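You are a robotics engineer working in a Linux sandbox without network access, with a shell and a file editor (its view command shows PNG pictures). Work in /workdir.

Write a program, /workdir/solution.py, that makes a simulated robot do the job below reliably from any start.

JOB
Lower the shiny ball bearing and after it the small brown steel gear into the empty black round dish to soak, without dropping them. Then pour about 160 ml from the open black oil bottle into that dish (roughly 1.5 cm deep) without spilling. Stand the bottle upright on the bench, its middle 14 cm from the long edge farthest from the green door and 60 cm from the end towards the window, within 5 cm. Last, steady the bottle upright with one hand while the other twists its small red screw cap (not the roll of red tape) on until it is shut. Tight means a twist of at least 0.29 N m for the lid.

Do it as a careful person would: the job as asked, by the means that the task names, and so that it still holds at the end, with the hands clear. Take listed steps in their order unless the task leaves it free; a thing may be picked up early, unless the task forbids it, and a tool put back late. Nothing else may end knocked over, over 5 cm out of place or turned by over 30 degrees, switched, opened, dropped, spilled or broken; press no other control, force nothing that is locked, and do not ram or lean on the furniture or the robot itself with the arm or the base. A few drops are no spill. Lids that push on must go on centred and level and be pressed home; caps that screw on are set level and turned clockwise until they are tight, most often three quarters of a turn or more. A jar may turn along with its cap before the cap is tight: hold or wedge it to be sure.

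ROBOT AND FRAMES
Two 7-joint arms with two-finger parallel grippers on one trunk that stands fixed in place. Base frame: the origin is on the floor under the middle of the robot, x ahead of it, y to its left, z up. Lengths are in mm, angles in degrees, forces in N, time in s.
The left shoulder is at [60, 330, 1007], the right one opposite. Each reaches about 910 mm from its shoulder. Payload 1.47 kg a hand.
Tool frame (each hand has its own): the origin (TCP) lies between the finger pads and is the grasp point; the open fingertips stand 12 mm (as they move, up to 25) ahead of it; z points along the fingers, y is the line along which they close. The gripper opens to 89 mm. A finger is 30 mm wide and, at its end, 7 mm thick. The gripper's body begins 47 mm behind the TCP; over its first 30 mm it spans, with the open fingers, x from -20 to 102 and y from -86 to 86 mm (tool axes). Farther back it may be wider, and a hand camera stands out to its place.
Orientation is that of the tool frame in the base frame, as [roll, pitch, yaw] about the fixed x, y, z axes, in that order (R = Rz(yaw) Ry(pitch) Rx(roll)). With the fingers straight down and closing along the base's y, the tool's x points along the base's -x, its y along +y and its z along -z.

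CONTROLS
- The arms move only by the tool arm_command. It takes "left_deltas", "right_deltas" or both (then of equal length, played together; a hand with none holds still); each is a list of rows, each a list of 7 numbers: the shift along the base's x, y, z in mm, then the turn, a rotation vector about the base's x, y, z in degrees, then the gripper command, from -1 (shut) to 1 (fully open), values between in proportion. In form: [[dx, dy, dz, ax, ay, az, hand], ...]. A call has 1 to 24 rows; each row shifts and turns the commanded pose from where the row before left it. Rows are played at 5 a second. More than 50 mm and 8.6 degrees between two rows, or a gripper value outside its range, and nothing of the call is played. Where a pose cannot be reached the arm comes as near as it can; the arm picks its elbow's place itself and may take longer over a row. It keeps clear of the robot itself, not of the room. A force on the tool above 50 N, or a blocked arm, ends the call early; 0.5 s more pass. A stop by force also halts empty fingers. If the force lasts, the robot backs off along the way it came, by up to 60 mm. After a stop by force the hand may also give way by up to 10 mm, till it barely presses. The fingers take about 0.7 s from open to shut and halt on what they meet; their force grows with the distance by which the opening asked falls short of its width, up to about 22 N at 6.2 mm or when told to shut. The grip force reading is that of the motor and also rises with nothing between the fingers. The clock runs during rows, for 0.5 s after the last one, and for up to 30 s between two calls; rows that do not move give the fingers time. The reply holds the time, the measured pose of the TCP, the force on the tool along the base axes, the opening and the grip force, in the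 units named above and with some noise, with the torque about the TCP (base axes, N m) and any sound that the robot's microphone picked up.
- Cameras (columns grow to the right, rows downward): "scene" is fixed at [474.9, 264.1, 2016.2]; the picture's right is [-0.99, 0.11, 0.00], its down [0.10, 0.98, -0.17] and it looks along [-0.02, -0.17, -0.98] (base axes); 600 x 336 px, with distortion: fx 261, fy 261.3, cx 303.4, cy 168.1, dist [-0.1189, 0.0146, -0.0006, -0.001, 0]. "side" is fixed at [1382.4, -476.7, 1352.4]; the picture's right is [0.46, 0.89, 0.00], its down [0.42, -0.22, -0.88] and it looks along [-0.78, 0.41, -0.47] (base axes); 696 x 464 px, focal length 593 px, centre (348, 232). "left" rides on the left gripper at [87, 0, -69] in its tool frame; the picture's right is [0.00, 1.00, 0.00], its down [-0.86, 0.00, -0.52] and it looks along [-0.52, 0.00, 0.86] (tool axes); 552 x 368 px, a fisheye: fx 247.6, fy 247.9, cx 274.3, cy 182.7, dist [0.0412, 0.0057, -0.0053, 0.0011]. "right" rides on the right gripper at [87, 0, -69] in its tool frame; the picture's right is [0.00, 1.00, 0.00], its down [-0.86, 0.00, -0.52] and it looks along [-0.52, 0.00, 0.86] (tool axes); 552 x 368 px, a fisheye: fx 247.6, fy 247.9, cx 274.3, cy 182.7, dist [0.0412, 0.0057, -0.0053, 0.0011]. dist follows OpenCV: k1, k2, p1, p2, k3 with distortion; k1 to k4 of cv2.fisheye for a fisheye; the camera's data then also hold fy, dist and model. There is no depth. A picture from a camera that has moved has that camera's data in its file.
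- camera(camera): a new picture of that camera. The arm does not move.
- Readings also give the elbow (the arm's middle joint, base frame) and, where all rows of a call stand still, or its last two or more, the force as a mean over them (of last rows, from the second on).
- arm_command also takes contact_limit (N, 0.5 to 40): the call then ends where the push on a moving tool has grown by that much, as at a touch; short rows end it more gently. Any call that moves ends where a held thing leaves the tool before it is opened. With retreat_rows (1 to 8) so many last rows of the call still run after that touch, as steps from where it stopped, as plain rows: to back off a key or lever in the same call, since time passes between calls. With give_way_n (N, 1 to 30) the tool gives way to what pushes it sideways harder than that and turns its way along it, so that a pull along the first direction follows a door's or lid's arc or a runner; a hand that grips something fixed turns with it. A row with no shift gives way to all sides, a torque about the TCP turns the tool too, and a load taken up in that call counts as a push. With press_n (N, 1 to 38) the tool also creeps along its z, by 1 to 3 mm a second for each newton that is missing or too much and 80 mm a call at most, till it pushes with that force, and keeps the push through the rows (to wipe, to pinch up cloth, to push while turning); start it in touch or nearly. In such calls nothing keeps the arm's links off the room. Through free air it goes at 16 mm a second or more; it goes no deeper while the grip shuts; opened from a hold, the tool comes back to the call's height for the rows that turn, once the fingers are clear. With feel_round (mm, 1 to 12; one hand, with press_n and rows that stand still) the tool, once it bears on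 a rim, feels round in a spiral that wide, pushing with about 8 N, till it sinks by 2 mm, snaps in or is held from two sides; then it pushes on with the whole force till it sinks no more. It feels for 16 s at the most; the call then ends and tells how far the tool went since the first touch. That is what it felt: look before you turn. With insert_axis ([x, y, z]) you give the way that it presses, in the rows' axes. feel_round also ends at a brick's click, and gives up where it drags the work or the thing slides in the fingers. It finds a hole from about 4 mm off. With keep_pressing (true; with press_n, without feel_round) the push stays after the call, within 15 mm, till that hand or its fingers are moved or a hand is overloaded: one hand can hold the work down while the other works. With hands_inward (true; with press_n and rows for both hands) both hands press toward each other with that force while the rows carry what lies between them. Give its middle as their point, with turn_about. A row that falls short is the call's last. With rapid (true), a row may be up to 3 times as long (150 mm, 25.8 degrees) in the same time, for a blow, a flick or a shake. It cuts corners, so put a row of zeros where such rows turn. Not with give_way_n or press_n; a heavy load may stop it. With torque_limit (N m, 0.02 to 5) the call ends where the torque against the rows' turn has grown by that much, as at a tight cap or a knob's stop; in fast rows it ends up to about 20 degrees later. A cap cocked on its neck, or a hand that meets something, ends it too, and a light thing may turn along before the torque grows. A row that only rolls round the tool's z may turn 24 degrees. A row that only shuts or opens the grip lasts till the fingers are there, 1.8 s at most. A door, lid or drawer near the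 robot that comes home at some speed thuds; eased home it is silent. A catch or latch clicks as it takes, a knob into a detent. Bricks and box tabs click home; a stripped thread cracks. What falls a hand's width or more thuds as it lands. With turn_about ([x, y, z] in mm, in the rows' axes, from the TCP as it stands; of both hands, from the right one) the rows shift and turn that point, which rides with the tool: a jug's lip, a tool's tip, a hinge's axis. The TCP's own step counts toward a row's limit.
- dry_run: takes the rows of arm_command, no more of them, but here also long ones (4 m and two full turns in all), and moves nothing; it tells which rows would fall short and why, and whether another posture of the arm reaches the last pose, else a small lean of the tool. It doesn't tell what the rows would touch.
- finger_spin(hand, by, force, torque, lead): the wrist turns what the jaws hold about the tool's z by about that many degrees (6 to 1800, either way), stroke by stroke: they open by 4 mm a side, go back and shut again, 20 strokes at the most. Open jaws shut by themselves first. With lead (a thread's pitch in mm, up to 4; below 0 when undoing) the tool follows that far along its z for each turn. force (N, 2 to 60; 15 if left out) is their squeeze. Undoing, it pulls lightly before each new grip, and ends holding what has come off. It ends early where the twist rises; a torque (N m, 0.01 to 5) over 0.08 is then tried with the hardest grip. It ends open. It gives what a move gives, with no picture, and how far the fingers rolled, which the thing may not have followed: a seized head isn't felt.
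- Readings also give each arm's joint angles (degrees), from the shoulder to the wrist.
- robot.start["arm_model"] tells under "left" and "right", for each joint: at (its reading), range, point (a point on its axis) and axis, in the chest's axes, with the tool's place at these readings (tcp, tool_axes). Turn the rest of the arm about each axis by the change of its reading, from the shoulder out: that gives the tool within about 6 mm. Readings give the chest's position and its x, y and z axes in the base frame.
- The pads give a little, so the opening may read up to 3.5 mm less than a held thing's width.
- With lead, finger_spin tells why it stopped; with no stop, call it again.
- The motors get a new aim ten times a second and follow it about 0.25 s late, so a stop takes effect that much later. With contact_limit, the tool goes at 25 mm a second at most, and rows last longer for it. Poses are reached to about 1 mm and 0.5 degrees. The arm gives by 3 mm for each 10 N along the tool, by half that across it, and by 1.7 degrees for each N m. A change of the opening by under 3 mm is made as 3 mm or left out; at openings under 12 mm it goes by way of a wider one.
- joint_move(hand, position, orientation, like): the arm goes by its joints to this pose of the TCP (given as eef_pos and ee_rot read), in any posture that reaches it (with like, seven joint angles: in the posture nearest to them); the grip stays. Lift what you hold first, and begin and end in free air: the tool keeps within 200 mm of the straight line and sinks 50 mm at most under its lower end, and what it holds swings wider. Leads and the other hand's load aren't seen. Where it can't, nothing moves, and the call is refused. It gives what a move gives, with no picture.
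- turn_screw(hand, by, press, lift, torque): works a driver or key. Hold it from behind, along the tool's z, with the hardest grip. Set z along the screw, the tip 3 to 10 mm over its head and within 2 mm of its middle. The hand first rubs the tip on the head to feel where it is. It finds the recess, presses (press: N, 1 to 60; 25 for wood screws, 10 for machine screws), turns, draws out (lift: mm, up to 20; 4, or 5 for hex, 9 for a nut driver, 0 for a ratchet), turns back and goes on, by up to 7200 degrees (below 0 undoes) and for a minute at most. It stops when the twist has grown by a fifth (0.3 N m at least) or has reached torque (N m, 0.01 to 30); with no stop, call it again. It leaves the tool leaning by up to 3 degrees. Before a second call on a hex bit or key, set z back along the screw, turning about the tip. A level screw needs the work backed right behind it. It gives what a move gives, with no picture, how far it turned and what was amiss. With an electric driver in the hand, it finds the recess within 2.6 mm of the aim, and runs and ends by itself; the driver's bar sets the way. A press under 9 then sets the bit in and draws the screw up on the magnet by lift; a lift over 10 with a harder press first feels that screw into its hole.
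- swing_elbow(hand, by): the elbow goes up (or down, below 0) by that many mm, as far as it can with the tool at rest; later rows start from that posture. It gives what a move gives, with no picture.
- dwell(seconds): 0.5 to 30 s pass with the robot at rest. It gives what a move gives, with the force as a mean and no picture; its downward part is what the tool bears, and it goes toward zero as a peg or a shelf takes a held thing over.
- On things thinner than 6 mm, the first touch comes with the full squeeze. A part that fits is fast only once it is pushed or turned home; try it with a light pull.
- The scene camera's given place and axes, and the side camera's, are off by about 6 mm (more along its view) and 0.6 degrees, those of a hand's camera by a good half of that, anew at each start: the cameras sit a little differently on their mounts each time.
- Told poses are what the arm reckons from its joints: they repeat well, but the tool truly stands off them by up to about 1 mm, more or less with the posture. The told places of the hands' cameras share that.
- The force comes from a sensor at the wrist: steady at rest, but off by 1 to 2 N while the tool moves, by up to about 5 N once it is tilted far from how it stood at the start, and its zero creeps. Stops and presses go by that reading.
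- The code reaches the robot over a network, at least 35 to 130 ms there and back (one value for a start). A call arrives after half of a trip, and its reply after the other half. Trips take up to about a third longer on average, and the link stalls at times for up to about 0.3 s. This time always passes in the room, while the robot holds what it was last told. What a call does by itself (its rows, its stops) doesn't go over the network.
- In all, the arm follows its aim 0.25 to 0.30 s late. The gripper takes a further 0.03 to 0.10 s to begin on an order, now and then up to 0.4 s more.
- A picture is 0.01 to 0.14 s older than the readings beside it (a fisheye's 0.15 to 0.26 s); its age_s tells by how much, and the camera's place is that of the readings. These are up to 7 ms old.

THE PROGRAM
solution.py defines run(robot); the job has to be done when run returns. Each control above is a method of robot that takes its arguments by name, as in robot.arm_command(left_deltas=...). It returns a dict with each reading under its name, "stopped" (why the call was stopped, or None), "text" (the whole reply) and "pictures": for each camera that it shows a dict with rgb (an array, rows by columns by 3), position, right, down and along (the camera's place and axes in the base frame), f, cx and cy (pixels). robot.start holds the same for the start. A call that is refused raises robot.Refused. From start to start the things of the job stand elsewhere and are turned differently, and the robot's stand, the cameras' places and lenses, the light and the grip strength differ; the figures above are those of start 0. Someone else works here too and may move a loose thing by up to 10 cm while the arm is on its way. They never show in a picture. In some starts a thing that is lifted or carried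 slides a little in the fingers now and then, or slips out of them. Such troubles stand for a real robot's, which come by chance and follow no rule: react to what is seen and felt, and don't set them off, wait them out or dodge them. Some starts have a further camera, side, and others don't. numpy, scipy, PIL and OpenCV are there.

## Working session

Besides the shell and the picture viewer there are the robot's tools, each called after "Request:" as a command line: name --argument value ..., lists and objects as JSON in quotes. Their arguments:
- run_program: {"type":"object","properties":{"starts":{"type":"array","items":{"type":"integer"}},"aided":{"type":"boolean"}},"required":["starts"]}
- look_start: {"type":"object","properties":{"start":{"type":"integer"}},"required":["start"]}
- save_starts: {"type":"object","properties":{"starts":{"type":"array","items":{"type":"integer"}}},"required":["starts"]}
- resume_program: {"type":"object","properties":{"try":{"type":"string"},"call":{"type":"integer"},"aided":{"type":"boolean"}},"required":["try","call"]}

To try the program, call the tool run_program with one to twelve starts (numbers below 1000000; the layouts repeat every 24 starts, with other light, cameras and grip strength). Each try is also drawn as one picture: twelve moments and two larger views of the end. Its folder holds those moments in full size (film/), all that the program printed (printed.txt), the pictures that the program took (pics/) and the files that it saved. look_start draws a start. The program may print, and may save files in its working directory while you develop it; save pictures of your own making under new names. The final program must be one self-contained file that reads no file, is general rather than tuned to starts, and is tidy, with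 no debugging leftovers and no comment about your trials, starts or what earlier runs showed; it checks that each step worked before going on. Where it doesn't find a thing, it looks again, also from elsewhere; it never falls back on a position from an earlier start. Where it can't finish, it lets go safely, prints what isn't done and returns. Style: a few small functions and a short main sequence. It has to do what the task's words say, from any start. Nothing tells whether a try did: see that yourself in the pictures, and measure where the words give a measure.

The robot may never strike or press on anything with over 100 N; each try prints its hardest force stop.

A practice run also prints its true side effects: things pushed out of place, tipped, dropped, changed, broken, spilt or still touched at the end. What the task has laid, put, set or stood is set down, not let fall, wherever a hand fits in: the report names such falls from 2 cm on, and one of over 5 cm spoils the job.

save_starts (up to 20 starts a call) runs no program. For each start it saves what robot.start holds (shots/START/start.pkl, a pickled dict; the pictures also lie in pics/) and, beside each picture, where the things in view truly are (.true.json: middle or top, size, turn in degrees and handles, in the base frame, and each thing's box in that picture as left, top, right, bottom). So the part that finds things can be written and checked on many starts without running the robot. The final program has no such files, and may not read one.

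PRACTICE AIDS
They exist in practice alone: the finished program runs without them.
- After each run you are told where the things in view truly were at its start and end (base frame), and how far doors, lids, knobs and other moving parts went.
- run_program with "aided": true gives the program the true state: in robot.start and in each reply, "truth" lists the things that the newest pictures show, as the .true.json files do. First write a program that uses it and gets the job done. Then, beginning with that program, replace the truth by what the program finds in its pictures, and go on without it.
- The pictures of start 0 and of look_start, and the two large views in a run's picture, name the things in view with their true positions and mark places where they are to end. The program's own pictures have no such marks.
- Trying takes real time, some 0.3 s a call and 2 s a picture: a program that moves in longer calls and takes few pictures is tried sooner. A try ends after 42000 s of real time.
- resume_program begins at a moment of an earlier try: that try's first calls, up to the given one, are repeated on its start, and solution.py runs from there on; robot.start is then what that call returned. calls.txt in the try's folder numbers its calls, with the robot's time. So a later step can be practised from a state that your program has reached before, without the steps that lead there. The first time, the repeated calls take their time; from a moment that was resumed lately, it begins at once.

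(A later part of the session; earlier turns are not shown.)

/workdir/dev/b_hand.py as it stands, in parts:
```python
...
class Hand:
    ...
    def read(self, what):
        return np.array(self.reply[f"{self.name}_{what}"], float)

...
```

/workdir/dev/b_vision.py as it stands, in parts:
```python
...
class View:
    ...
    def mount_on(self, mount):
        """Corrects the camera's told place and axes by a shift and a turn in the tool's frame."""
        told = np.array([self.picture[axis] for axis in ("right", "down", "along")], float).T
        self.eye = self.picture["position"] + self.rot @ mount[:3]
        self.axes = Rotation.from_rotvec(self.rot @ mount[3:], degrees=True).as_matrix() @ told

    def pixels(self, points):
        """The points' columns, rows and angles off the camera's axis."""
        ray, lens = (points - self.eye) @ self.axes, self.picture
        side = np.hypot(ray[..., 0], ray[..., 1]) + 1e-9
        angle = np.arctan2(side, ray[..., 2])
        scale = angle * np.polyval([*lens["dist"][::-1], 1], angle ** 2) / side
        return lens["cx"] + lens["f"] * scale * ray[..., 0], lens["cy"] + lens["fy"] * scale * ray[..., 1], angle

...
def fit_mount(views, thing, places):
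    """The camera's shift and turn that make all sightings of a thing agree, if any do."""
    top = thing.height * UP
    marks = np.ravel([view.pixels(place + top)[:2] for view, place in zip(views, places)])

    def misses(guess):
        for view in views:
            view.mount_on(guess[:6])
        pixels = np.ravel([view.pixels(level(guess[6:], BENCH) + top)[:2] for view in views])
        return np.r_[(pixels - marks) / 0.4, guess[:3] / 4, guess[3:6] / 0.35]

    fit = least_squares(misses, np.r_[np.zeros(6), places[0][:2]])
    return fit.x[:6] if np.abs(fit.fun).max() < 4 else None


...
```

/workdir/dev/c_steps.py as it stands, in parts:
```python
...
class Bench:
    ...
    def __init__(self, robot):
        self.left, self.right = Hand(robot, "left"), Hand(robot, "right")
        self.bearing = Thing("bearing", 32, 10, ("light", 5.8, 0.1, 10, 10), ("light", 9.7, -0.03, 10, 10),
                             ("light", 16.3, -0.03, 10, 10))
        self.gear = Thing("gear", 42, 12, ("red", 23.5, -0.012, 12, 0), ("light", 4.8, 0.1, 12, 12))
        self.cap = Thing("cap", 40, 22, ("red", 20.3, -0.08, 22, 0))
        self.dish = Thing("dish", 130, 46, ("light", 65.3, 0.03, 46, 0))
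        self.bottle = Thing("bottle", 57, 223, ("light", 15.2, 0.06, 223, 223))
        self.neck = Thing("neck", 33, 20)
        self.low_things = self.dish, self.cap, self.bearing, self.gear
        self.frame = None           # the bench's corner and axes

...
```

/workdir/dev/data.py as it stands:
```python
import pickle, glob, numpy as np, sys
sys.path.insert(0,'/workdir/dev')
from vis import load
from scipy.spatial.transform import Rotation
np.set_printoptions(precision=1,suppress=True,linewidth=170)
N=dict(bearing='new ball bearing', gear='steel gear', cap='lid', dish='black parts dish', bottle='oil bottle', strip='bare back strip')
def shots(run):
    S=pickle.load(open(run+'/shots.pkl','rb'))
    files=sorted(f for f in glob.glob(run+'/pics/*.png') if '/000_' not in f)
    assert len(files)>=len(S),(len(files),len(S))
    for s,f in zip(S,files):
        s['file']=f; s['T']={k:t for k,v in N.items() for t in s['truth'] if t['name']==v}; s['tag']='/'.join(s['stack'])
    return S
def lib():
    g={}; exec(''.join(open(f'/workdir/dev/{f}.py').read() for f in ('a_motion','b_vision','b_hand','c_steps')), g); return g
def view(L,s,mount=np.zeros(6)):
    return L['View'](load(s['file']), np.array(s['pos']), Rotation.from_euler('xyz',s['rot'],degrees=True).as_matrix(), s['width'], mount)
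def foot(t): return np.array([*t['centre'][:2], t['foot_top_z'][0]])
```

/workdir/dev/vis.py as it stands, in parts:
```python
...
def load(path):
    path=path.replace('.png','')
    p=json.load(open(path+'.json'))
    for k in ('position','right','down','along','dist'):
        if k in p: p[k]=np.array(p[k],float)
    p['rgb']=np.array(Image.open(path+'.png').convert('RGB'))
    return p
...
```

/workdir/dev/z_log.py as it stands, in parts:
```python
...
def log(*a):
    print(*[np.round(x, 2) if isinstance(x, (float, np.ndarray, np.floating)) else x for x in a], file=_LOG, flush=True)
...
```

```bash
cd /workdir; cat > dev/ev.sh <<'EOF'
#!/bin/bash
# ev.sh run [max]
grep -E "^(SEE|SURVEY|MOUNT|OK|FAIL|WEIGHT|POUR|METER|Trace)" runs/$1/log.txt | grep -v "^SURVEY outline 0.[0-4]" | grep -v calibrate | sed -E 's/ tilt 0 z 75.\.0//; s/  */ /g; s/\[[-0-9. e+]*75[04]\. ?\]//; s/^SEE [a-z_]*\//SEE /; s/\/spot//; s/SURVEY/SV/' | awk '{printf "%s | ", $0} /^(OK|FAIL)/{print ""}' | cut -c1-${3:-420} | head -${2:-30}; echo
EOF
chmod +x dev/ev.sh; for s in 62 50 64; do echo == $s; dev/ev.sh 013_start$s; done; for s in 56 58 70; do echo == $s; dev/ev.sh 013_start$s 19; done
```

```text
== 62
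SV bench  0.0 | SV dish 0.63  err [ 8.4 -10. ] tyaw 56.0 | SV cap 0.75  err [ 1.2 -2.2] tyaw 90.0 | SV bearing 0.72  err [ 0.9 -2.7] tyaw -84.0 | SV gear 0.87  err [-1.1 -3.7] tyaw 122.0 | 

== 50
SV bench  0.0 | SV outline 0.5  -39.5 err [0. 1.5] tyaw -37.0 | SV outline 0.51  -38.5 err [0.5 2. ] tyaw -37.0 | SV dish 0.6  err [-3.2 -3.8] tyaw 101.0 | SV cap 0.74  err [-1.9 2.5] tyaw 90.0 | SV bearing 0.75  err [-1.9 -0.8] tyaw 92.0 | SV gear 0.87  err [-2.2 1.7] tyaw -74.0 | MOUNT [-0.72 1.7 -1.92 -0.1 0.06 -0.02] | SEE pick bearing 0.97  moved 2.37 err [-1.2 0.5] tyaw 92.0 | OK pick | 
SEE carry_to_dish dish 0.92  moved 4.56 err [-1.7 0.5] tyaw 101.0 | OK put | 
SEE carry_to_dish bearing 0.98  moved 1.58 err [-1.2 1. ] tyaw 67.0 | SEE carry_to_dish dish 0.65  moved 3.88 err [1.7 2.4] tyaw 101.0 | OK carry_to_dish | 
SEE pick gear 0.95  moved 2.15 err [-0.4 0.5] tyaw -74.0 | OK pick | 
SEE carry_to_dish dish 0.59  moved 3.67 err [-1.2 0.2] tyaw 101.0 | SEE carry_to_dish bearing 0.98  moved 1.56 err [-0.7 0.5] tyaw 67.0 | OK put | 
SEE carry_to_dish gear 0.85  moved 2.14 err [-1.8 0.5] tyaw -67.0 | SEE carry_to_dish dish 0.87  moved 0.92 err [-2. -0.3] tyaw 101.0 | OK carry_to_dish | 
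SV bench  0.0 | SV outline 0.52  -37.5 err [0.5 1.5] tyaw -37.0 | SV outline 0.54  -38.5 err [1. 2.] tyaw -37.0 | SV dish 0.66  err [-3.3 -5.1] tyaw 101.0 | SV cap 0.74  err [-1.7 1.2] tyaw 90.0 | MOUNT [-1.440e+00 -2.390e+00 -1.109e+01 -2.800e-01 3.000e-01 1.000e-02] | SEE carry_by_neck bottle 0.98  moved 3.95 err [ 0.7 -0.4] tyaw -37.0 | SEE carry_by_neck bottle 0.97  moved 2.9 err [1. 0.3] tyaw 39.0 | OK carry_by_
SEE outline 0.75  44.35 err [-9.5 -7.2] tyaw 39.0 | SEE outline 0.85  36.85 err [1.5 0.3] tyaw 39.0 | OK grasp_body | 
WEIGHT 2.51 | SEE watch_dish dish 0.81  moved 5.26 err [ 0.1 -1.1] tyaw 101.0 | POUR 1.56 tilt 70.0 felt 0.0 | SEE carry_by_neck bottle 0.94  moved 1.49 err [-0. -0.4] tyaw 39.0 | SEE carry_by_neck bottle 0.92  moved 0.73 err [-0.1 0.7] tyaw -36.0 | OK carry_by_neck | 
SEE outline 0.69  -35.32 err [-3.1 2.2] tyaw -36.0 | SEE outline 0.85  -51.82 err [-15.6 -1.3] tyaw -36.0 | FAIL grasp_body | 
SV bench  0.0 | SV outline 0.57  -40.0 err [-0.5 5. ] tyaw -36.0 | SV outline 0.57  -41.0 err [-0.5 5. ] tyaw -36.0 | SV cap 0.73  err [-4.9 -0.7] tyaw 90.0 | SEE outline 0.74  -35.0 err [-5. 5.] tyaw -36.0 | SEE outline 0.78  -37.5 err [-9.5 6. ] tyaw -36.0 | OK grasp_body | 
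SEE pick cap 0.91  moved 5.62 err [0.6 0.3] tyaw 90.0 | OK pick | 
SEE seat_cap bottle 0.83  moved 10.85 err [-1.3 -0.1] tyaw -36.0 | SEE seat_cap bottle 0.72  moved 1.73 err [0.3 0.5] tyaw -36.0 | OK seat_cap | 
OK twist_cap | 

== 64
SV bench  0.0 | SV outline 0.73  -54.0 err [-0. -8.] tyaw -51.0 | SV outline 0.74  -54.5 err [ 0.5 -7.5] tyaw -51.0 | SV dish 0.6  err [-1.7 -6.3] tyaw 105.0 | SV cap 0.78  err [-0.5 -2. ] tyaw 90.0 | SV bearing 0.84  err [ 0. -3.4] tyaw 160.0 | SV gear 0.89  err [-3.4 -6.4] tyaw -120.0 | MOUNT [ 1.88 -3.8 -2.79 0.07 0.21 0.06] | SEE pick bearing 0.98  moved 4.66 err [ 0.1 -1.5] tyaw 160.0 | OK pick | 
SEE carry_to_dish dish 0.9  moved 5.36 err [-0. -1.2] tyaw 105.0 | OK put | 
SEE carry_to_dish bearing 0.98  moved 0.27 err [ 0.2 -1.7] tyaw 144.0 | SEE carry_to_dish dish 0.5 None moved None  | FAIL carry_to_dish | 
SV bench  0.0 | SV outline 0.73  -52.5 err [-0. -7.5] tyaw -51.0 | SV outline 0.73  -54.0 err [-0. -6.] tyaw -51.0 | SV dish 0.58  err [-1.4 -5.1] tyaw 105.0 | SV bearing 0.78  err [ 0. -3.7] tyaw 144.0 | SEE pick gear 0.95  moved 6.33 err [ 0.6 -1.6] tyaw -120.0 | OK pick | 
SEE carry_to_dish dish 0.74  moved 3.9 err [ 0.1 -1.5] tyaw 105.0 | SEE carry_to_dish bearing 0.98  moved 1.04 err [-0.7 -2.5] tyaw 144.0 | OK put | 
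SEE carry_to_dish gear 0.87  moved 0.24 err [ 0.8 -1.4] tyaw -107.0 | SEE carry_to_dish dish 0.92  moved 0.63 err [-0.5 -1.4] tyaw 105.0 | OK carry_to_dish | 
SV bench  0.0 | SV outline 0.73  -53.5 err [-0. -7.] tyaw -51.0 | SV outline 0.74  -54.0 err [-0. -7.] tyaw -51.0 | SV dish 0.63  err [-1.4 -3.2] tyaw 105.0 | SV cap 0.77  err [-1.1 0.1] tyaw 90.0 | MOUNT [ -5.48 -0.99 -11.2 0.05 0.32 -0.18] | SEE carry_by_neck bottle 0.62  moved 5.3 err [-4.8 2.2] tyaw -51.0 | SEE carry_by_neck bottle 0.75  moved 3.77 err [-5. -3.8] tyaw 39.0 | OK carry_by_neck | 
SEE outline 0.76  33.0 err [-10.5 -8.8] tyaw 39.0 | SEE outline 0.86  38.0 err [ 2. -1.8] tyaw 39.0 | OK grasp_body | 
WEIGHT 3.37 | SEE watch_dish dish 0.83  moved 1.44 err [-0.9 -1.8] tyaw 105.0 | POUR 1.56 tilt 70.0 felt 0.0 | SEE carry_by_neck bottle 0.76  moved 3.64 err [-2.6 -2.1] tyaw 38.0 | SEE carry_by_neck bottle 0.81  moved 2.08 err [-2.5 0.5] tyaw -36.0 | OK carry_by_neck | 
SEE outline 0.68  -27.78 err [ 4. -0.5] tyaw -36.0 | SEE outline 0.77  -49.78 err [-11.5 -6.5] tyaw -36.0 | OK grasp_body | 
SEE pick cap 0.95  moved 2.91 err [ 0.9 -2. ] tyaw 90.0 | OK pick | 
SEE seat_cap bottle 0.79  moved 8.6 err [-1.4 -2.2] tyaw -41.0 | SEE seat_cap bottle 0.82  moved 0.77 err [-1.5 -3. ] tyaw -41.0 | OK seat_cap | 
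OK twist_cap | 

== 56
SV bench  0.0 | SV outline 0.63  84.0 err [2. 1.] tyaw -96.0 | SV outline 0.62  83.0 err [2. 1.5] tyaw -96.0 | SV dish 0.62  err [ 2.6 -6. ] tyaw -15.0 | SV cap 0.78  err [3.1 0.4] tyaw 90.0 | SV bearing 0.88  err [3.1 0.2] tyaw 155.0 | SV gear 0.87  err [ 1.8 -2.1] tyaw 3.0 | MOUNT [-0.66 -1.85 -2.26 0.04 0.06 0.02] | SEE pick bearing 0.98  moved 2.04 err [1.3 1.8] tyaw 155.0 | OK pick | 
SEE carry_to_dish dish 0.93  moved 8.54 err [-0.3 2. ] tyaw -15.0 | OK put | 
SEE carry_to_dish bearing 0.98  moved 1.02 err [0.2 2.6] tyaw 174.0 | SEE carry_to_dish dish 0.67  moved 1.32 err [0.9 2.4] tyaw -15.0 | OK carry_to_dish | 
MOUNT [-3.59 0.67 -8.55 0.31 0.26 -0.12] | SEE carry_by_neck bottle 0.97  moved 4.05 err [1.7 0.6] tyaw -96.0 | SEE carry_by_neck bottle 0.97  moved 1.03 err [ 0.7 -0. ] tyaw -180.0 | OK carry_by_neck | 
SEE pick gear 0.93  moved 4.32 err [1.2 2.2] tyaw 3.0 | OK pick | 
SEE carry_to_dish dish 0.62  moved 1.24 err [-0.2 2. ] tyaw -15.0 | SEE carry_to_dish bearing 0.98  moved 2.2 err [-0.9 2.7] tyaw 174.0 | OK put | 
SEE carry_to_dish gear 0.84  moved 0.86 err [0.6 2.4] tyaw -14.0 | SEE carry_to_dish dish 0.89  moved 0.79 err [-0.5 1.2] tyaw -15.0 | OK carry_to_dish | 
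SV bench  0.0 | SV outline 0.8  4.0 err [ 1. -2.5] tyaw -180.0 | SV dish 0.66  err [ 1.1 -3.8] tyaw -15.0 | SV cap 0.76  err [0.5 0.3] tyaw 90.0 | SEE carry_by_neck bottle 0.98  moved 2.33 err [ 1.2 -0.2] tyaw -180.0 | SEE carry_by_neck bottle 0.95  moved 1.24 err [ 0.4 -0.2] tyaw -147.0 | OK carry_by_neck | 
SEE outline 0.77  39.92 err [-9.1 -5.2] tyaw -147.0 | SEE outline 0.8  30.92 err [2.4 0.8] tyaw -147.0 | OK grasp_body | 
WEIGHT 3.05 | SEE watch_dish dish 0.79  moved 2.33 err [ 2.6 -2. ] tyaw -15.0 | POUR 1.56 tilt 70.0 felt 0.0 | SEE carry_by_neck bottle 0.95  moved 1.68 err [0.9 0. ] tyaw -148.0 | SEE carry_by_neck bottle 0.97  moved 3.49 err [ 0.6 -0.7] tyaw 138.0 | OK carry_by_neck | 
SEE outline 0.72  -25.5 err [17.6 -4.7] tyaw 138.0 | FAIL grasp_body | 
SV bench  0.0 | SV outline 0.72  -43.0 err [0. 2.5] tyaw 138.0 | SV outline 0.73  -43.0 err [0. 2.] tyaw 138.0 | SV outline 0.72  -42.0 err [0. 2.5] tyaw 138.0 | SV cap 0.75  err [1.2 2.3] tyaw 90.0 | SEE outline 0.75  -32.0 err [16. -6.5] tyaw 138.0 | FAIL grasp_body | 
SV bench  0.0 | SV outline 0.71  -43.0 err [0. 2.5] tyaw 138.0 | SV outline 0.72  -41.5 err [0. 2.5] tyaw 138.0 | SV outline 0.71  -42.0 err [-0.5 2. ] tyaw 138.0 | SV cap 0.78  err [1.6 2.5] tyaw 90.0 | SEE outline 0.71  -31.5 err [15.5 -5. ] tyaw 138.0 | FAIL grasp_body | 
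SV bench  0.0 | SV outline 0.71  -43.5 err [0. 2.5] tyaw 138.0 | SV outline 0.72  -43.5 err [0.5 2. ] tyaw 138.0 | SV outline 0.71  -43.5 err [0. 2.5] tyaw 138.0 | SV cap 0.77  err [1.4 2.6] tyaw 90.0 | SEE outline 0.77  -28.5 err [17. -7.] tyaw 138.0 | FAIL grasp_body | 
SV bench  0.0 | SV outline 0.71  -43.0 err [0.5 2.5] tyaw 138.0 | SV outline 0.72  -43.5 err [0. 2.5] tyaw 138.0 | SV outline 0.71  -43.5 err [0. 2.5] tyaw 138.0 | SV cap 0.76  err [1.3 2.4] tyaw 90.0 | SEE outline 0.74  -28.5 err [18. -7.5] tyaw 138.0 | FAIL grasp_body | 
SV bench  0.0 | SV outline 0.72  -43.5 err [0. 2.5] tyaw 138.0 | SV outline 0.73  -43.5 err [0.5 3. ] tyaw 138.0 | SV outline 0.72  -43.5 err [0. 2.5] tyaw 138.0 | SV cap 0.76  err [1.6 2.5] tyaw 90.0 | 

== 58
SV bench  0.0 | SV outline 0.53  -33.0 err [2.5 1.5] tyaw -32.0 | SV outline 0.53  -32.0 err [2.5 1.5] tyaw -32.0 | SV dish 0.63  err [1.2 1.9] tyaw 71.0 | SV cap 0.75  err [4.3 6.2] tyaw 90.0 | SV bearing 0.78  err [3.4 1.9] tyaw -147.0 | SV gear 0.91  err [1.8 2.5] tyaw -125.0 | MOUNT [-2.31 1.53 -1.71 -0.02 -0.07 -0.01] | SEE pick bearing 0.98  moved 3.34 err [-0.5 -0. ] tyaw -147.0 | OK pick | 
SEE carry_to_dish dish 0.9  moved 3.79 err [-2. -0.2] tyaw 71.0 | OK put | 
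SEE carry_to_dish bearing 0.98  moved 0.6 err [-1. -0.2] tyaw -137.0 | SEE carry_to_dish dish 0.85  moved 1.68 err [-0.7 0.9] tyaw 71.0 | OK carry_to_dish | 
SEE pick gear 0.93  moved 3.58 err [-0.7 -0.1] tyaw -125.0 | OK pick | 
SEE carry_to_dish dish 0.58 None moved None  | FAIL carry_to_dish | 
SV bench  0.0 | SV outline 0.51  -33.5 err [1.5 2. ] tyaw -32.0 | SV outline 0.53  -36.5 err [ 2.5 -13.5] tyaw -32.0 | SV dish 0.63  err [-0.8 -0.8] tyaw 71.0 | SV gear 0.91  err [ 0.9 -0.6] tyaw -125.0 | SEE pick gear 0.95  moved 0.73 err [ 0.2 -0.5] tyaw -125.0 | OK pick | 
SEE carry_to_dish dish 0.59  moved 1.16 err [-1.5 0.1] tyaw 71.0 | SEE carry_to_dish bearing 0.97  moved 2.61 err [-2.5 -0.5] tyaw -137.0 | OK put | 
SEE carry_to_dish gear 0.85  moved 0.37 err [-0.6 -0.3] tyaw -141.0 | SEE carry_to_dish dish 0.89  moved 0.84 err [-2.3 -0.1] tyaw 71.0 | OK carry_to_dish | 
SV bench  0.0 | SV outline 0.5  -32.5 err [1.5 1.5] tyaw -32.0 | SV outline 0.51  -32.0 err [1.5 1.5] tyaw -32.0 | SV outline 0.52  -40.0 err [ 2. -15.5] tyaw -32.0 | SV dish 0.64  err [-0.8 -1.2] tyaw 71.0 | SV cap 0.75  err [2.5 4.9] tyaw 90.0 | MOUNT [-2.990e+00 1.830e+00 -1.261e+01 -8.400e-01 2.300e-01 1.000e-02] | SEE carry_by_neck bottle 0.98  moved 10.17 err [ 0.3 -0.6] tyaw -32.0 | SEE carry_by_neck bottle 0.
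SEE outline 0.7  53.02 err [ -8.7 -10.6] tyaw 48.0 | FAIL grasp_body | 
SV bench  0.0 | SV outline 0.67  50.5 err [ 0.5 -2. ] tyaw 48.0 | SV outline 0.67  50.5 err [ 0.5 -2.5] tyaw 48.0 | SV dish 0.66  err [-3. -5.3] tyaw 71.0 | SV cap 0.76  err [-1.3 -0.2] tyaw 90.0 | SEE carry_by_neck bottle 0.98  moved 1.69 err [ 1.6 -0.7] tyaw 48.0 | SEE carry_by_neck bottle 0.97  moved 1.25 err [ 1. -0.7] tyaw 38.0 | OK carry_by_neck | 
SEE outline 0.72  45.55 err [-9. -9.2] tyaw 38.0 | SEE outline 0.72  33.55 err [ 4. -1.2] tyaw 38.0 | OK grasp_body | 
WEIGHT 2.84 | SEE watch_dish dish 0.84  moved 2.63 err [-0.9 -3.8] tyaw 71.0 | POUR 1.56 tilt 70.0 felt 0.0 | SEE carry_by_neck bottle 0.94  moved 1.27 err [ 0.8 -0.2] tyaw 35.0 | SEE carry_by_neck bottle 0.97  moved 0.37 err [-0.4 -1.1] tyaw -37.0 | OK carry_by_neck | 
SEE outline 0.62  -47.32 err [ 10.1 -14.6] tyaw -37.0 | FAIL grasp_body | 
SV bench  0.0 | SV outline 0.59  -36.5 err [-3. 2.] tyaw -37.0 | SV outline 0.61  -36.0 err [-3. 1.5] tyaw -37.0 | SV cap 0.75  err [-1.2 -0.6] tyaw 90.0 | SEE outline 0.69  -50.0 err [ 8. -12.] tyaw -37.0 | FAIL grasp_body | 
SV bench  0.0 | SV outline 0.58  -37.0 err [-2.5 2.5] tyaw -37.0 | SV outline 0.6  -36.5 err [-2.5 1.5] tyaw -37.0 | SV cap 0.75  err [-1.5 -0.5] tyaw 90.0 | SEE outline 0.67  -50.5 err [ 8. -13.] tyaw -37.0 | FAIL grasp_body | 
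SV bench  0.0 | SV outline 0.58  -37.5 err [-2.5 2.5] tyaw -37.0 | SV outline 0.61  -37.5 err [-2.5 2. ] tyaw -37.0 | SV cap 0.76  err [-1.2 -0.1] tyaw 90.0 | SEE outline 0.67  -49.5 err [ 8.5 -12. ] tyaw -37.0 | FAIL grasp_body | 
SV bench  0.0 | SV outline 0.6  -39.0 err [-2.5 4. ] tyaw -37.0 | SV outline 0.61  -37.5 err [-2.5 2. ] tyaw -37.0 | SV cap 0.76  err [-1.2 -0.7] tyaw 90.0 | SEE outline 0.67  -51.5 err [ 8.5 -14. ] tyaw -37.0 | FAIL grasp_body | 
SV bench  0.0 | SV outline 0.59  -38.5 err [-2.5 3.5] tyaw -37.0 | SV outline 0.6  -37.0 err [-3. 2.] tyaw -37.0 | SV cap 0.74  err [-1.2 -0.3] tyaw 90.0 | 

== 70
SV bench  0.0 | SV outline 0.65  -39.5 err [4.5 5.5] tyaw -39.0 | SV outline 0.64  -39.0 err [4. 6.] tyaw -39.0 | SV dish 0.57  err [ 4. -0.2] tyaw 90.0 | SV cap 0.76  err [2.7 3.4] tyaw 90.0 | SV bearing 0.86  err [3.6 3.2] tyaw -81.0 | SV gear 0.92  err [4.8 2.2] tyaw -122.0 | SEE draw_dish_in dish 0.75  moved 4.13 err [6.3 3.3] tyaw 90.0 | SV bench  0.0 | SV outline 0.65  -39.5 err [5. 5.5] tyaw -39.0 | SV outline
SEE carry_to_dish dish 0.75  moved 2.32 err [1.6 1.1] tyaw 89.0 | OK put | 
SEE carry_to_dish bearing 0.98  moved 0.82 err [0.1 0.4] tyaw -91.0 | SEE carry_to_dish dish 0.33 None moved None  | FAIL carry_to_dish | 
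SV bench  0.0 | SV outline 0.59  -42.0 err [2.5 4.5] tyaw -39.0 | SV outline 0.59  -42.0 err [2. 4.5] tyaw -39.0 | SV dish 0.62  err [ 1.8 -0.5] tyaw 89.0 | SV bearing 0.77  err [2.7 0.6] tyaw -91.0 | SEE pick gear 0.94  moved 4.41 err [0.8 0.3] tyaw -122.0 | OK pick | 
SEE carry_to_dish dish 0.72  moved 1.31 err [1.3 0.7] tyaw 89.0 | SEE carry_to_dish bearing 0.98  moved 1.21 err [0. 0.6] tyaw -91.0 | OK put | 
SEE carry_to_dish gear 0.92  moved 1.14 err [-0.2 0.4] tyaw -107.0 | SEE carry_to_dish dish 0.88  moved 1.8 err [-0.3 -0.1] tyaw 89.0 | OK carry_to_dish | 
SV bench  0.0 | SV outline 0.59  -42.0 err [2. 4.5] tyaw -39.0 | SV outline 0.58  -41.5 err [2. 4.5] tyaw -39.0 | SV dish 0.63  err [ 1.5 -1.6] tyaw 89.0 | SV cap 0.76  err [0.3 1.3] tyaw 90.0 | MOUNT [-2.65 3.09 -8.4 -0.19 -0.02 0.03] | SEE carry_by_neck bottle 0.97  moved 9.15 err [-0.4 -1.2] tyaw -39.0 | SEE carry_by_neck bottle 0.94  moved 1.26 err [ 0.9 -0.4] tyaw 41.0 | OK carry_by_neck | 
SEE outline 0.75  35.55 err [-9.6 -7.4] tyaw 41.0 | SEE outline 0.83  42.55 err [0.9 0.6] tyaw 41.0 | OK grasp_body | 
WEIGHT 2.74 | SEE watch_dish dish 0.81  moved 3.86 err [-0.7 -4.8] tyaw 89.0 | POUR 1.56 tilt 70.0 felt 0.0 | SEE carry_by_neck bottle 0.85  moved 1.75 err [-1.7 -1.2] tyaw 41.0 | SEE carry_by_neck bottle 0.82  moved 2.39 err [-1.1 -0.5] tyaw -34.0 | OK carry_by_neck | 
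SEE outline 0.6  -47.55 err [-15.6 8.5] tyaw -34.0 | FAIL grasp_body | 
SV bench  0.0 | SV outline 0.65  -35.0 err [-3.5 0. ] tyaw -34.0 | SV outline 0.65  -35.5 err [-3.5 0. ] tyaw -34.0 | SV cap 0.76  err [-2.8 -0.8] tyaw 90.0 | SEE outline 0.64  -52.0 err [-14.5 8.5] tyaw -34.0 | SEE outline 0.77  -49.5 err [-14. -5.] tyaw -34.0 | FAIL grasp_body | 
SV bench  0.0 | SV outline 0.64  -36.0 err [-2.5 0. ] tyaw -35.0 | SV outline 0.64  -36.5 err [-2.5 0. ] tyaw -35.0 | SV cap 0.74  err [-2.7 -2.5] tyaw 90.0 | SEE outline 0.6  -43.0 err [-14. 11.5] tyaw -35.0 | FAIL grasp_body | 
SV bench  0.0 | SV outline 0.64  -36.5 err [-2.5 0.5] tyaw -35.0 | SV outline 0.64  -36.0 err [-2.5 0. ] tyaw -35.0 | SV cap 0.75  err [-3.3 -0.8] tyaw 90.0 | SEE outline 0.58  -42.5 err [-14. 12.5] tyaw -35.0 | FAIL grasp_body | 
SV bench  0.0 | SV outline 0.65  -37.0 err [-2.5 -0.5] tyaw -35.0 | SV outline 0.65  -36.5 err [-3. 0.5] tyaw -35.0 | SV cap 0.74  err [-2.4 -1.5] tyaw 90.0 | SEE outline 0.61  -56.5 err [-14. 10.] tyaw -35.0 | FAIL grasp_body | 
SV bench  0.0 | SV outline 0.65  -36.5 err [-2.5 0.5] tyaw -35.0 | SV outline 0.64  -37.0 err [-2.5 0.5] tyaw -35.0 | SV cap 0.75  err [-2.4 -1.2] tyaw 90.0 | 
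```

```bash
cd /workdir; cat > dev/t_crop.py <<'EOF'
import sys; sys.path.insert(0,'dev')
from data import *
import cv2
L=lib()
out=[]
for run in ('runs/013_start48','runs/013_start64','runs/013_start52'):
    S=shots(run); row=[]
    for s in [s for s in S if 'carry_by_neck' in s['tag']][:7]+[s for s in S if 'seat_cap' in s['tag']][:1]:
        V=view(L,s); u,v,_=V.pixels(foot(s['T']['bottle'])+[0,0,215]); im=cv2.imread(s['file'])
        c=cv2.getRectSubPix(im,(100,100),(float(u),float(v))); c=np.uint8(255*(c/255.)**0.55); row.append(cv2.resize(c,None,fx=2,fy=2,interpolation=cv2.INTER_CUBIC))
    row+= [np.zeros_like(row[0])]*(8-len(row)); out.append(np.hstack(row))
cv2.imwrite('v_mouth.png',np.vstack(out))
out=[]
for run in ('runs/013_start49','runs/013_start58','runs/013_start70'):
    S=shots(run); row=[]
    for s in [s for s in S if 'carry_to_dish' in s['tag']][:4]:
        row.append(cv2.resize(cv2.imread(s['file']),None,fx=.72,fy=.72,interpolation=cv2.INTER_AREA))
    out.append(np.hstack(row))
cv2.imwrite('v_dish.png',np.vstack(out))
EOF
python3 dev/t_crop.py
```

```text
(no output)
```

View /workdir/v_mouth.png

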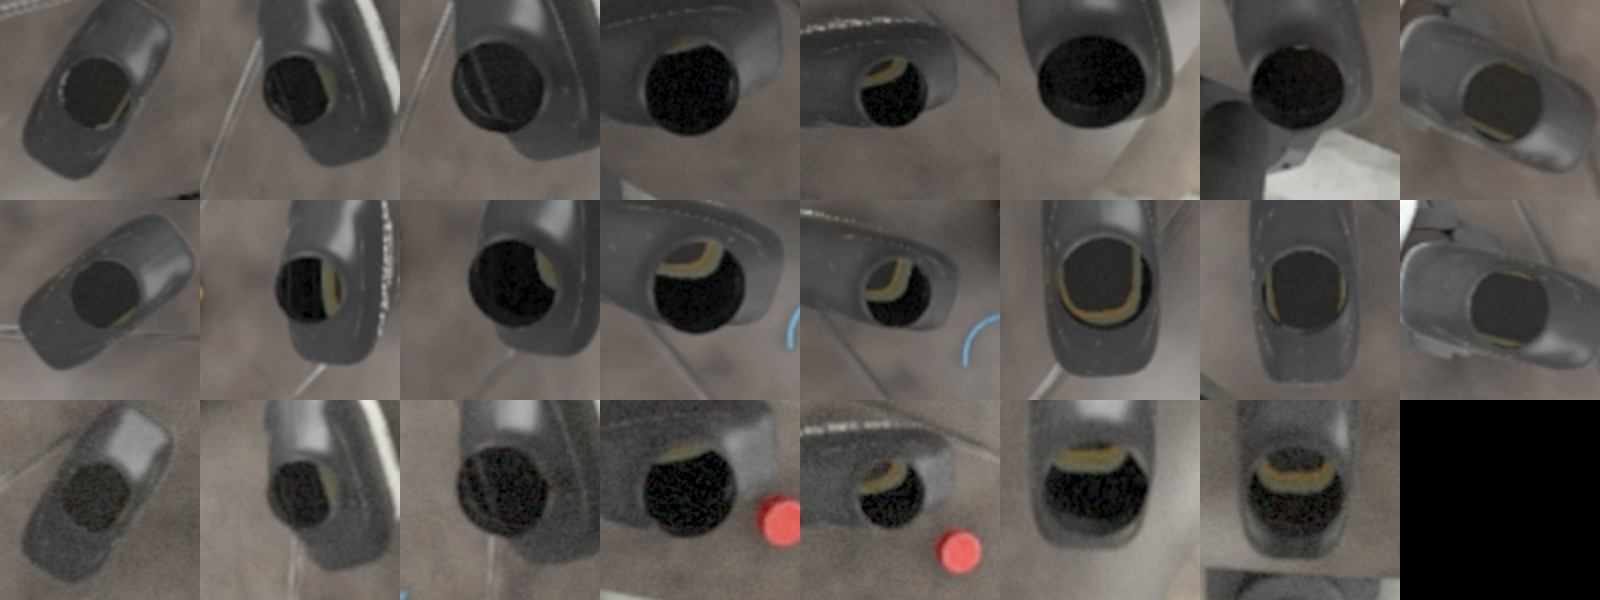

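View /workdir/v_dish.png

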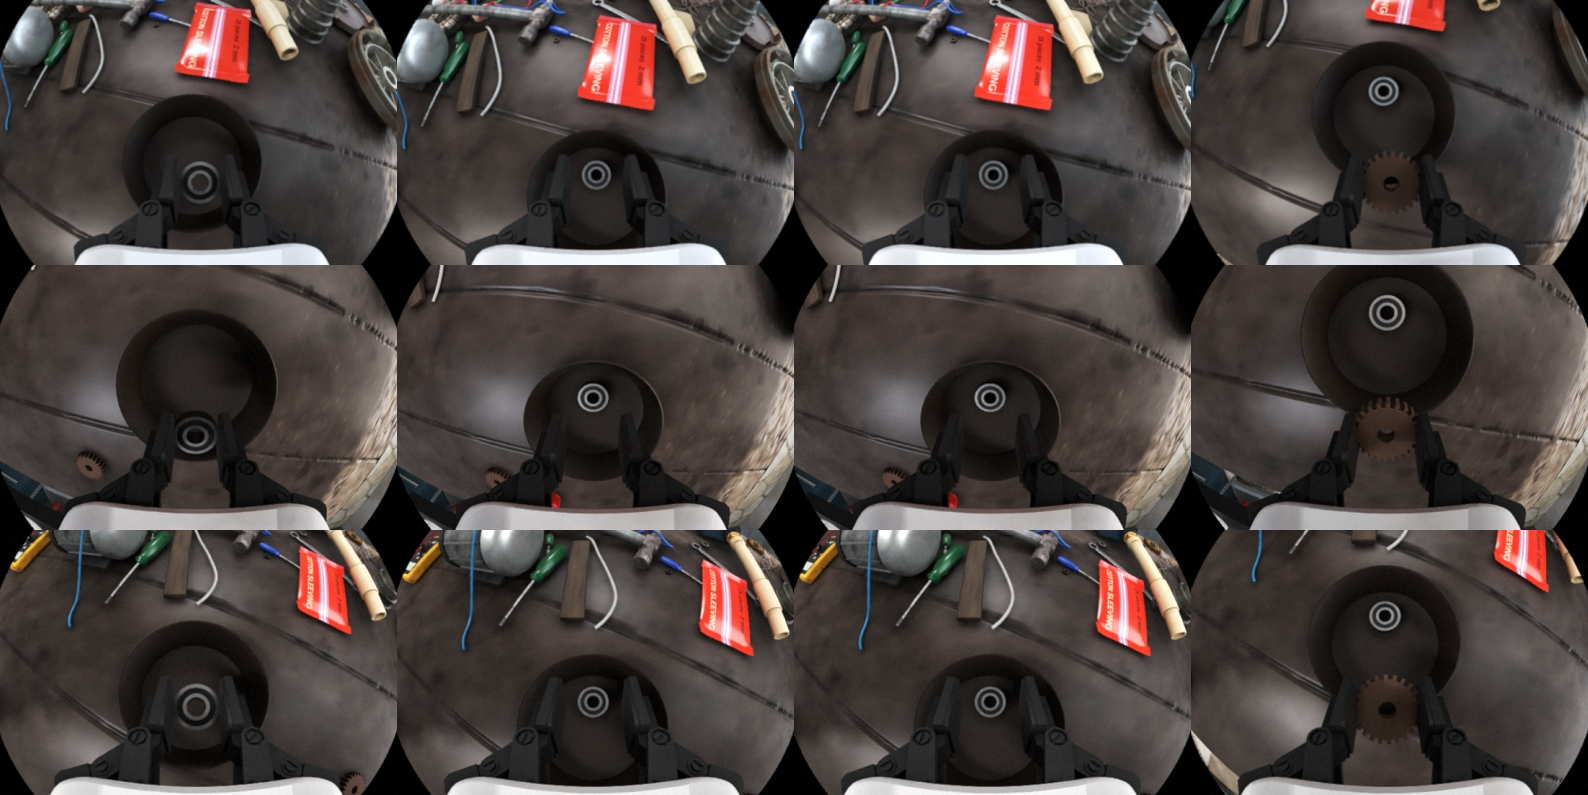

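```bash
cd /workdir; nproc; cat > dev/t_mouth.py <<'EOF'
import sys; sys.path.insert(0,'dev')
from data import *
from multiprocessing import Pool
L=lib()
D=[]
for run in sorted(glob.glob('runs/013_*')):
    S=[s for s in shots(run) if 'carry_by_neck/calibrate' in s['tag']][:5]
    if S: D.append([(view(L,s),foot(s['T']['bottle'])) for s in S])
last=[0]; pk=L['peak']
def peak(*a):
    o=pk(*a); last[0]=o[0]; return o
L['peak']=peak
def ev(p):
    r,hf,hn=p
    T=L['Thing']('b',57,(hf+hn)/2,('light',r,0.06,hf,hn)); sc=[];M=[];E=[]
    for d in D:
        P=[]
        for V,f in d:
            V.mount_on(np.zeros(6)); q=L['find_near'](V,T,f,20); sc.append(last[0]); P.append(q)
        if all(q is not None for q in P):
            m=L['fit_mount']([v for v,_ in d],T,P)
            if m is not None:
                M.append(m)
                for V,f in d:
                    V.mount_on(m); q=L['find_near'](V,T,f,20); E.append(np.linalg.norm((q-f)[:2]) if q is not None else 20)
    if not M: return f'{p} {np.mean(sc):.2f}'
    return f"{p} sc {np.round(np.reshape(sc,(-1,5)).mean(0)*100)} min {min(sc):.2f} n {len(M)} mount {np.mean(M,0)[:3]} sd {np.std(M,0)[:3]} err {np.mean(E):.1f} {np.max(E):.1f}"
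with Pool(4) as P:
    for o in P.map(ev,[(r,hf,hn) for r in (15.2,16,16.8) for hf,hn in ((223,223),(223,210),(217,217),(211,211),(217,208),(206,206))]): print(o)
EOF
python3 dev/t_mouth.py
```

```text
2
(15.2, 223, 223) sc [77. 86. 91. 86. 79.] min 0.70 n 8 mount [-3.4  0.6 -9.1] sd [1.1 1.6 2.4] err 4.4 5.9
(15.2, 223, 210) sc [77. 81. 85. 85. 75.] min 0.70 n 8 mount [-3.6  0.6 -9.4] sd [1.1 1.7 2.8] err 4.5 5.9
(15.2, 217, 217) sc [73. 86. 92. 87. 78.] min 0.61 n 8 mount [-2.3  0.7 -4.2] sd [1.3 1.6 2.5] err 2.5 5.3
(15.2, 211, 211) sc [67. 85. 87. 85. 76.] min 0.53 n 6 mount [-1.1  0.9  0. ] sd [1.7 1.9 2.8] err 1.1 3.8
(15.2, 217, 208) sc [73. 81. 91. 87. 77.] min 0.61 n 8 mount [-2.4  1.1 -2.9] sd [1.4 1.6 2.3] err 2.1 3.8
(15.2, 206, 206) sc [65. 82. 81. 83. 73.] min 0.56 n 3 mount [-1.2 -0.6  1.7] sd [1.7 0.6 1.3] err 2.9 20.0
(16, 223, 223) sc [78. 82. 87. 77. 78.] min 0.68 n 8 mount [-3.2  0.6 -9.5] sd [0.8 1.6 2.9] err 4.2 5.9
(16, 223, 210) sc [78. 79. 82. 77. 75.] min 0.67 n 7 mount [-3.2  0.8 -9.8] sd [0.9 1.5 2.9] err 4.4 5.6
(16, 217, 217) sc [78. 85. 91. 85. 79.] min 0.70 n 8 mount [-2.1  0.8 -4.4] sd [0.9 1.5 2.6] err 2.3 3.6
(16, 211, 211) sc [76. 86. 92. 87. 79.] min 0.70 n 8 mount [-1.1  0.9  0.6] sd [1.2 1.6 2.4] err 0.9 2.5
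(16, 217, 208) sc [78. 80. 85. 84. 77.] min 0.69 n 8 mount [-2.3  0.9 -4.1] sd [1.1 1.7 3.3] err 2.2 3.6
(16, 206, 206) sc [73. 86. 89. 86. 79.] min 0.65 n 8 mount [-0.2  1.   4.8] sd [1.3 1.6 2.6] err 1.9 3.8
(16.8, 223, 223) sc [74. 69. 74. 62. 68.] min 0.53 n 2 mount [-3.6 -0.  -8.2] sd [0.3 0.2 3. ] err 4.5 4.8
(16.8, 223, 210) sc [74. 68. 73. 62. 66.] min 0.51 n 2 mount [ -2.7   0.8 -10. ] sd [0.1 1.3 1.3] err 4.2 5.4
(16.8, 217, 217) sc [76. 77. 85. 73. 75.] min 0.64 n 7 mount [-1.9  0.6 -5.3] sd [0.9 1.6 3.1] err 2.3 3.8
(16.8, 211, 211) sc [77. 82. 89. 83. 78.] min 0.70 n 8 mount [-0.9  0.9  0.2] sd [0.9 1.5 2.8] err 1.0 2.9
(16.8, 217, 208) sc [76. 74. 76. 73. 72.] min 0.64 n 6 mount [-1.8  0.7 -5.5] sd [1.  1.7 3.6] err 2.4 3.2
(16.8, 206, 206) sc [77. 85. 91. 86. 79.] min 0.70 n 8 mount [0.  1.  4.4] sd [1.  1.5 2.7] err 2.1 4.0
```

```bash
cd /workdir; sed -i 's/("light", 15.2, 0.06, 223, 223)/("light", 16.2, 0.06, 211, 211)/' dev/c_steps.py; sed -i 's/    top = thing.height \* UP$/    top = thing.rings[0][3] * UP/' dev/b_vision.py; grep -n "top = " dev/b_vision.py; cat > dev/t_mouth2.py <<'EOF'
import sys; sys.path.insert(0,'dev')
from data import *
L=lib()
class R: start={}
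B=L['Bench'](R); T=B.bottle
last=[0]; pk=L['peak']
def peak(*a):
    o=pk(*a); last[0]=o[0]; return o
L['peak']=peak
M={}
for run in sorted(glob.glob('runs/013_*')):
    S=shots(run); C=[s for s in S if 'carry_by_neck/calibrate' in s['tag']][:5]
    if not C: continue
    V=[view(L,s) for s in C]; m={'left':L['fit_mount'](V,T,[L['find_near'](v,T,foot(s['T']['bottle']),20) for v,s in zip(V,C)])}
    m['right']=[s['mount'] for s in S if s['cam']=='right'][-1]; M[run]=m
    out=[]; seen=set()
    for s in S:
        kind='neck' if 'carry_by_neck/spot' in s['tag'] else 'seat' if 'seat_cap' in s['tag'] else ('high' if s['pos'][2]>950 else 'low')+s['cam'][0] if 'grasp_body' in s['tag'] else None
        if not kind or (kind[:3] in('hig','low') and kind in seen): continue
        seen.add(kind)
        v=view(L,s,m[s['cam']]); f=foot(s['T']['bottle']); q=L['find_near'](v,T,f,45)
        o=f"{kind} {last[0]:.2f}"+('' if q is None else f"/{np.linalg.norm((q-f)[:2]):.1f}")
        if kind[:3] in ('hig','low','nec'):
            rd=L['outline_reader'](v,f); p=f if q is None or kind[:3]=='low' else q; ty=s['T']['bottle']['yaw']
            ys=np.arange(-90,90,1.); sc=[]
            for y in ys:
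                a=rd([p[0],p[1],ty+y]); sc.append(np.nansum(a)/max(np.isfinite(a).sum(),300))
            o+=f" y{ys[np.argmax(sc)]:.0f}({max(sc):.2f})"
        out.append(o)
    print(run[-2:],m['left'][:3],' | '.join(out))
pickle.dump(M,open('dev/mounts13.pkl','wb'))
EOF
python3 dev/t_mouth2.py
```

```text
54:    top = np.unravel_index(scores.argmax(), scores.shape)
100:    top = thing.rings[0][3] * UP
48 [-1.7  1.8  2.1] neck 0.98/1.9 y1(0.49) | neck 0.96/1.7 y1(0.66) | highr 0.97/2.4 y2(0.52) | lowr 0.64/14.3 y5(0.72) | neck 0.91/1.4 y-7(0.58) | neck 0.97/1.7 y-6(0.49) | highl 0.94/1.6 y-1(0.58) | lowl 0.00 y2(0.78) | seat 0.86/2.7 | seat 0.79/2.7
49 [-1.5  0.9  5. ] neck 0.98/1.0 y-32(0.27) | neck 0.97/0.3 y-18(0.32) | highr 0.96/2.3 y3(0.48) | lowr 0.63/18.3 y2(0.70) | neck 0.87/0.7 y-1(0.45) | neck 0.81/0.5 y0(0.63) | highl 0.89/3.3 y0(0.77) | lowl 0.00 y4(0.66)
50 [ 1.1 -2.  -1.9] neck 0.99/0.6 y1(0.59) | neck 0.97/1.3 y2(0.50) | highr 0.97/2.0 y0(0.60) | lowr 0.64/5.2 y0(0.84) | neck 0.94/0.9 y-4(0.45) | neck 0.92/0.3 y-4(0.52) | highl 0.85/0.8 y0(0.72) | lowl 0.00 y2(0.73) | seat 0.82/1.3 | seat 0.68/2.7
52 [-0.5  0.5  1.6] neck 0.76/1.4 y0(0.72) | neck 0.79/0.6 y-1(0.74) | neck 0.98/1.2 y-8(0.46) | neck 0.97/1.2 y-7(0.36) | highr 0.97/0.7 y0(0.59) | lowr 0.72/2.4 y2(0.79) | neck 0.75/0.4 y0(0.62) | neck 0.86/0.8 y0(0.74) | highl 0.90/2.0 y-3(0.61)
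56 [-1.2  1.   0.9] neck 0.98/1.6 y-22(0.40) | neck 0.98/0.6 y-11(0.38) | neck 0.98/0.9 y-8(0.38) | neck 0.96/0.5 y-6(0.39) | highr 0.96/2.3 y0(0.57) | lowr 0.77/7.0 y-1(0.76) | neck 0.95/0.7 y-6(0.55) | neck 0.98/0.9 y-5(0.43) | highl 0.92/0.5 y0(0.66)
58 [-1.1  1.9 -2.5] neck 0.98/0.8 y1(0.54) | neck 0.97/1.0 y-1(0.51) | highr 0.97/1.1 y3(0.50) | neck 0.98/1.6 y-6(0.29) | neck 0.97/1.3 y-6(0.41) | lowr 0.67/22.7 y2(0.66) | neck 0.94/0.8 y-6(0.52) | neck 0.98/1.2 y-8(0.49) | highl 0.92/0.9 y-2(0.59)
64 [-3.1 -0.6 -2. ] neck 0.70/2.4 y1(0.64) | neck 0.75/1.7 y0(0.78) | highr 0.97/3.1 y0(0.62) | lowr 0.75/13.8 y3(0.75) | neck 0.78/1.8 y-7(0.50) | neck 0.84/2.2 y1(0.69) | highl 0.93/3.5 y0(0.65) | lowl 0.00 y6(0.65) | seat 0.78/3.0 | seat 0.83/3.7
70 [-0.5  3.4  1.4] neck 0.98/1.3 y-1(0.65) | neck 0.95/1.0 y3(0.59) | highr 0.96/0.5 y0(0.50) | lowr 0.41 y2(0.82) | neck 0.84/0.9 y-2(0.49) | neck 0.84/1.7 y-4(0.35) | highl 0.96/1.0 y-3(0.51) | lowl 0.00 y5(0.66)
```

```bash
cd /workdir; cat > dev/t_dish.py <<'EOF'
import sys; sys.path.insert(0,'dev')
from data import *
import cv2
L=lib(); M=pickle.load(open('dev/mounts13.pkl','rb'))
D=[]
for run in sorted(M):
    S=shots(run); k=0
    C=[s for s in S if 'carry_to_dish' in s['tag']]
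    for i,s in enumerate(C):
        if 'dish' not in s['T'] or (i and C[i-1]['pos']==s['pos']) or (i and np.allclose(C[i-1]['pos'],s['pos'],atol=1)): continue
        kind={31:'B',32:'B',30:'B',41:'G',42:'G',40:'G',39:'b',49:'g'}.get(round(s['width']),str(s['width']))
        D.append((kind,view(L,s,M[run]['right']),foot(s['T']['dish']),run))
    for s in S:
        if 'watch_dish' in s['tag']: D.append(('W',view(L,s,M[run]['left']),foot(s['T']['dish']),run))
def ev(rings,step=2.0):
    T=L['Thing']('d',130,46,*rings); R={}
    for k,V,f,_ in D:
        P=L['grid'](f-203,f+203,step,750); m=L['ring_map'](V,T,P,step); g=L['gap'](P,f)
        sc,q=L['peak'](m*(g<15),P,8); R.setdefault(k,[]).append((sc,(m*(g>25)*(g<130)).max(),L['gap'](q,f)))
    print(rings,*[f"{k}:{np.min(v,0)[0]:.2f}/{np.mean(v,0)[0]:.2f} f{np.max(v,0)[1]:.2f} e{np.max(v,0)[2]:.1f}" for k,v in sorted(R.items())])
if __name__=='__main__':
    for r in (63,64,65.3,66.5):
        for rise in (0.015,0.03): ev([('light',r,rise,46,0)])
    ev([('light',65.3,0.02,46,0)],3.0); ev([('light',65.3,0.01,46,0)],3.0);  ev([('light',65.3,0.01,46,0)],4.0)
    out=[]
    for k,V,f,run in [d for d in D if d[0] in 'Gb'][:12]:
        P=L['grid'](f-90,f+90,0.75,796); im=np.nan_to_num(V.read('light',P),nan=0); out.append(np.uint8(np.clip((im-2.3)*110,0,255))[::-1,::-1])
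    cv2.imwrite('v_dish2.png',np.vstack([np.hstack(out[:6]),np.hstack(out[6:12])]))
EOF
python3 dev/t_dish.py
```

```text
[('light', 63, 0.015, 46, 0)] 38.4:0.79/0.79 f0.40 e6.0 B:0.75/0.85 f0.53 e5.7 G:0.42/0.55 f0.38 e12.8 W:0.85/0.91 f0.64 e8.4 b:0.47/0.59 f0.53 e11.1 g:0.65/0.80 f0.35 e7.7
[('light', 63, 0.03, 46, 0)] 38.4:0.69/0.69 f0.30 e5.1 B:0.68/0.79 f0.43 e5.0 G:0.32/0.50 f0.31 e11.2 W:0.75/0.81 f0.38 e7.7 b:0.39/0.54 f0.32 e10.2 g:0.60/0.75 f0.30 e3.6
[('light', 64, 0.015, 46, 0)] 38.4:0.77/0.77 f0.39 e5.7 B:0.80/0.90 f0.51 e4.6 G:0.41/0.62 f0.38 e11.9 W:0.87/0.94 f0.63 e8.2 b:0.48/0.59 f0.51 e10.7 g:0.83/0.90 f0.36 e3.2
[('light', 64, 0.03, 46, 0)] 38.4:0.66/0.66 f0.28 e4.4 B:0.70/0.84 f0.42 e3.3 G:0.32/0.57 f0.31 e6.7 W:0.77/0.82 f0.36 e7.5 b:0.40/0.56 f0.31 e5.5 g:0.77/0.85 f0.29 e2.4
[('light', 65.3, 0.015, 46, 0)] 38.4:0.70/0.70 f0.39 e3.8 B:0.81/0.92 f0.48 e3.0 G:0.41/0.68 f0.37 e11.3 W:0.82/0.89 f0.61 e7.7 b:0.46/0.64 f0.49 e5.3 g:0.92/0.95 f0.36 e2.8
[('light', 65.3, 0.03, 46, 0)] 38.4:0.66/0.66 f0.26 e2.8 B:0.75/0.87 f0.38 e2.0 G:0.32/0.62 f0.30 e5.1 W:0.72/0.74 f0.33 e7.1 b:0.41/0.61 f0.33 e2.5 g:0.86/0.89 f0.30 e2.4
[('light', 66.5, 0.015, 46, 0)] 38.4:0.68/0.68 f0.38 e2.8 B:0.83/0.93 f0.46 e2.5 G:0.41/0.68 f0.38 e9.9 W:0.74/0.79 f0.62 e7.4 b:0.48/0.68 f0.46 e3.5 g:0.92/0.95 f0.34 e2.6
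[('light', 66.5, 0.03, 46, 0)] 38.4:0.66/0.66 f0.25 e2.0 B:0.75/0.86 f0.39 e2.7 G:0.32/0.62 f0.30 e3.5 W:0.59/0.64 f0.36 e6.6 b:0.42/0.63 f0.33 e3.0 g:0.88/0.89 f0.27 e2.5
[('light', 65.3, 0.02, 46, 0)] 38.4:0.65/0.65 f0.32 e5.3 B:0.70/0.86 f0.47 e3.3 G:0.32/0.60 f0.37 e12.1 W:0.78/0.83 f0.48 e7.6 b:0.32/0.51 f0.40 e8.4 g:0.83/0.88 f0.37 e3.1
[('light', 65.3, 0.01, 46, 0)] 38.4:0.71/0.71 f0.47 e6.6 B:0.78/0.90 f0.56 e5.0 G:0.41/0.62 f0.43 e13.0 W:0.88/0.93 f0.74 e8.1 b:0.36/0.57 f0.59 e9.5 g:0.83/0.88 f0.41 e3.5
[('light', 65.3, 0.01, 46, 0)] 38.4:0.60/0.60 f0.43 e8.3 B:0.76/0.88 f0.55 e6.1 G:0.33/0.56 f0.47 e13.8 W:0.84/0.89 f0.71 e8.2 b:0.37/0.54 f0.55 e12.5 g:0.74/0.82 f0.42 e5.5
```

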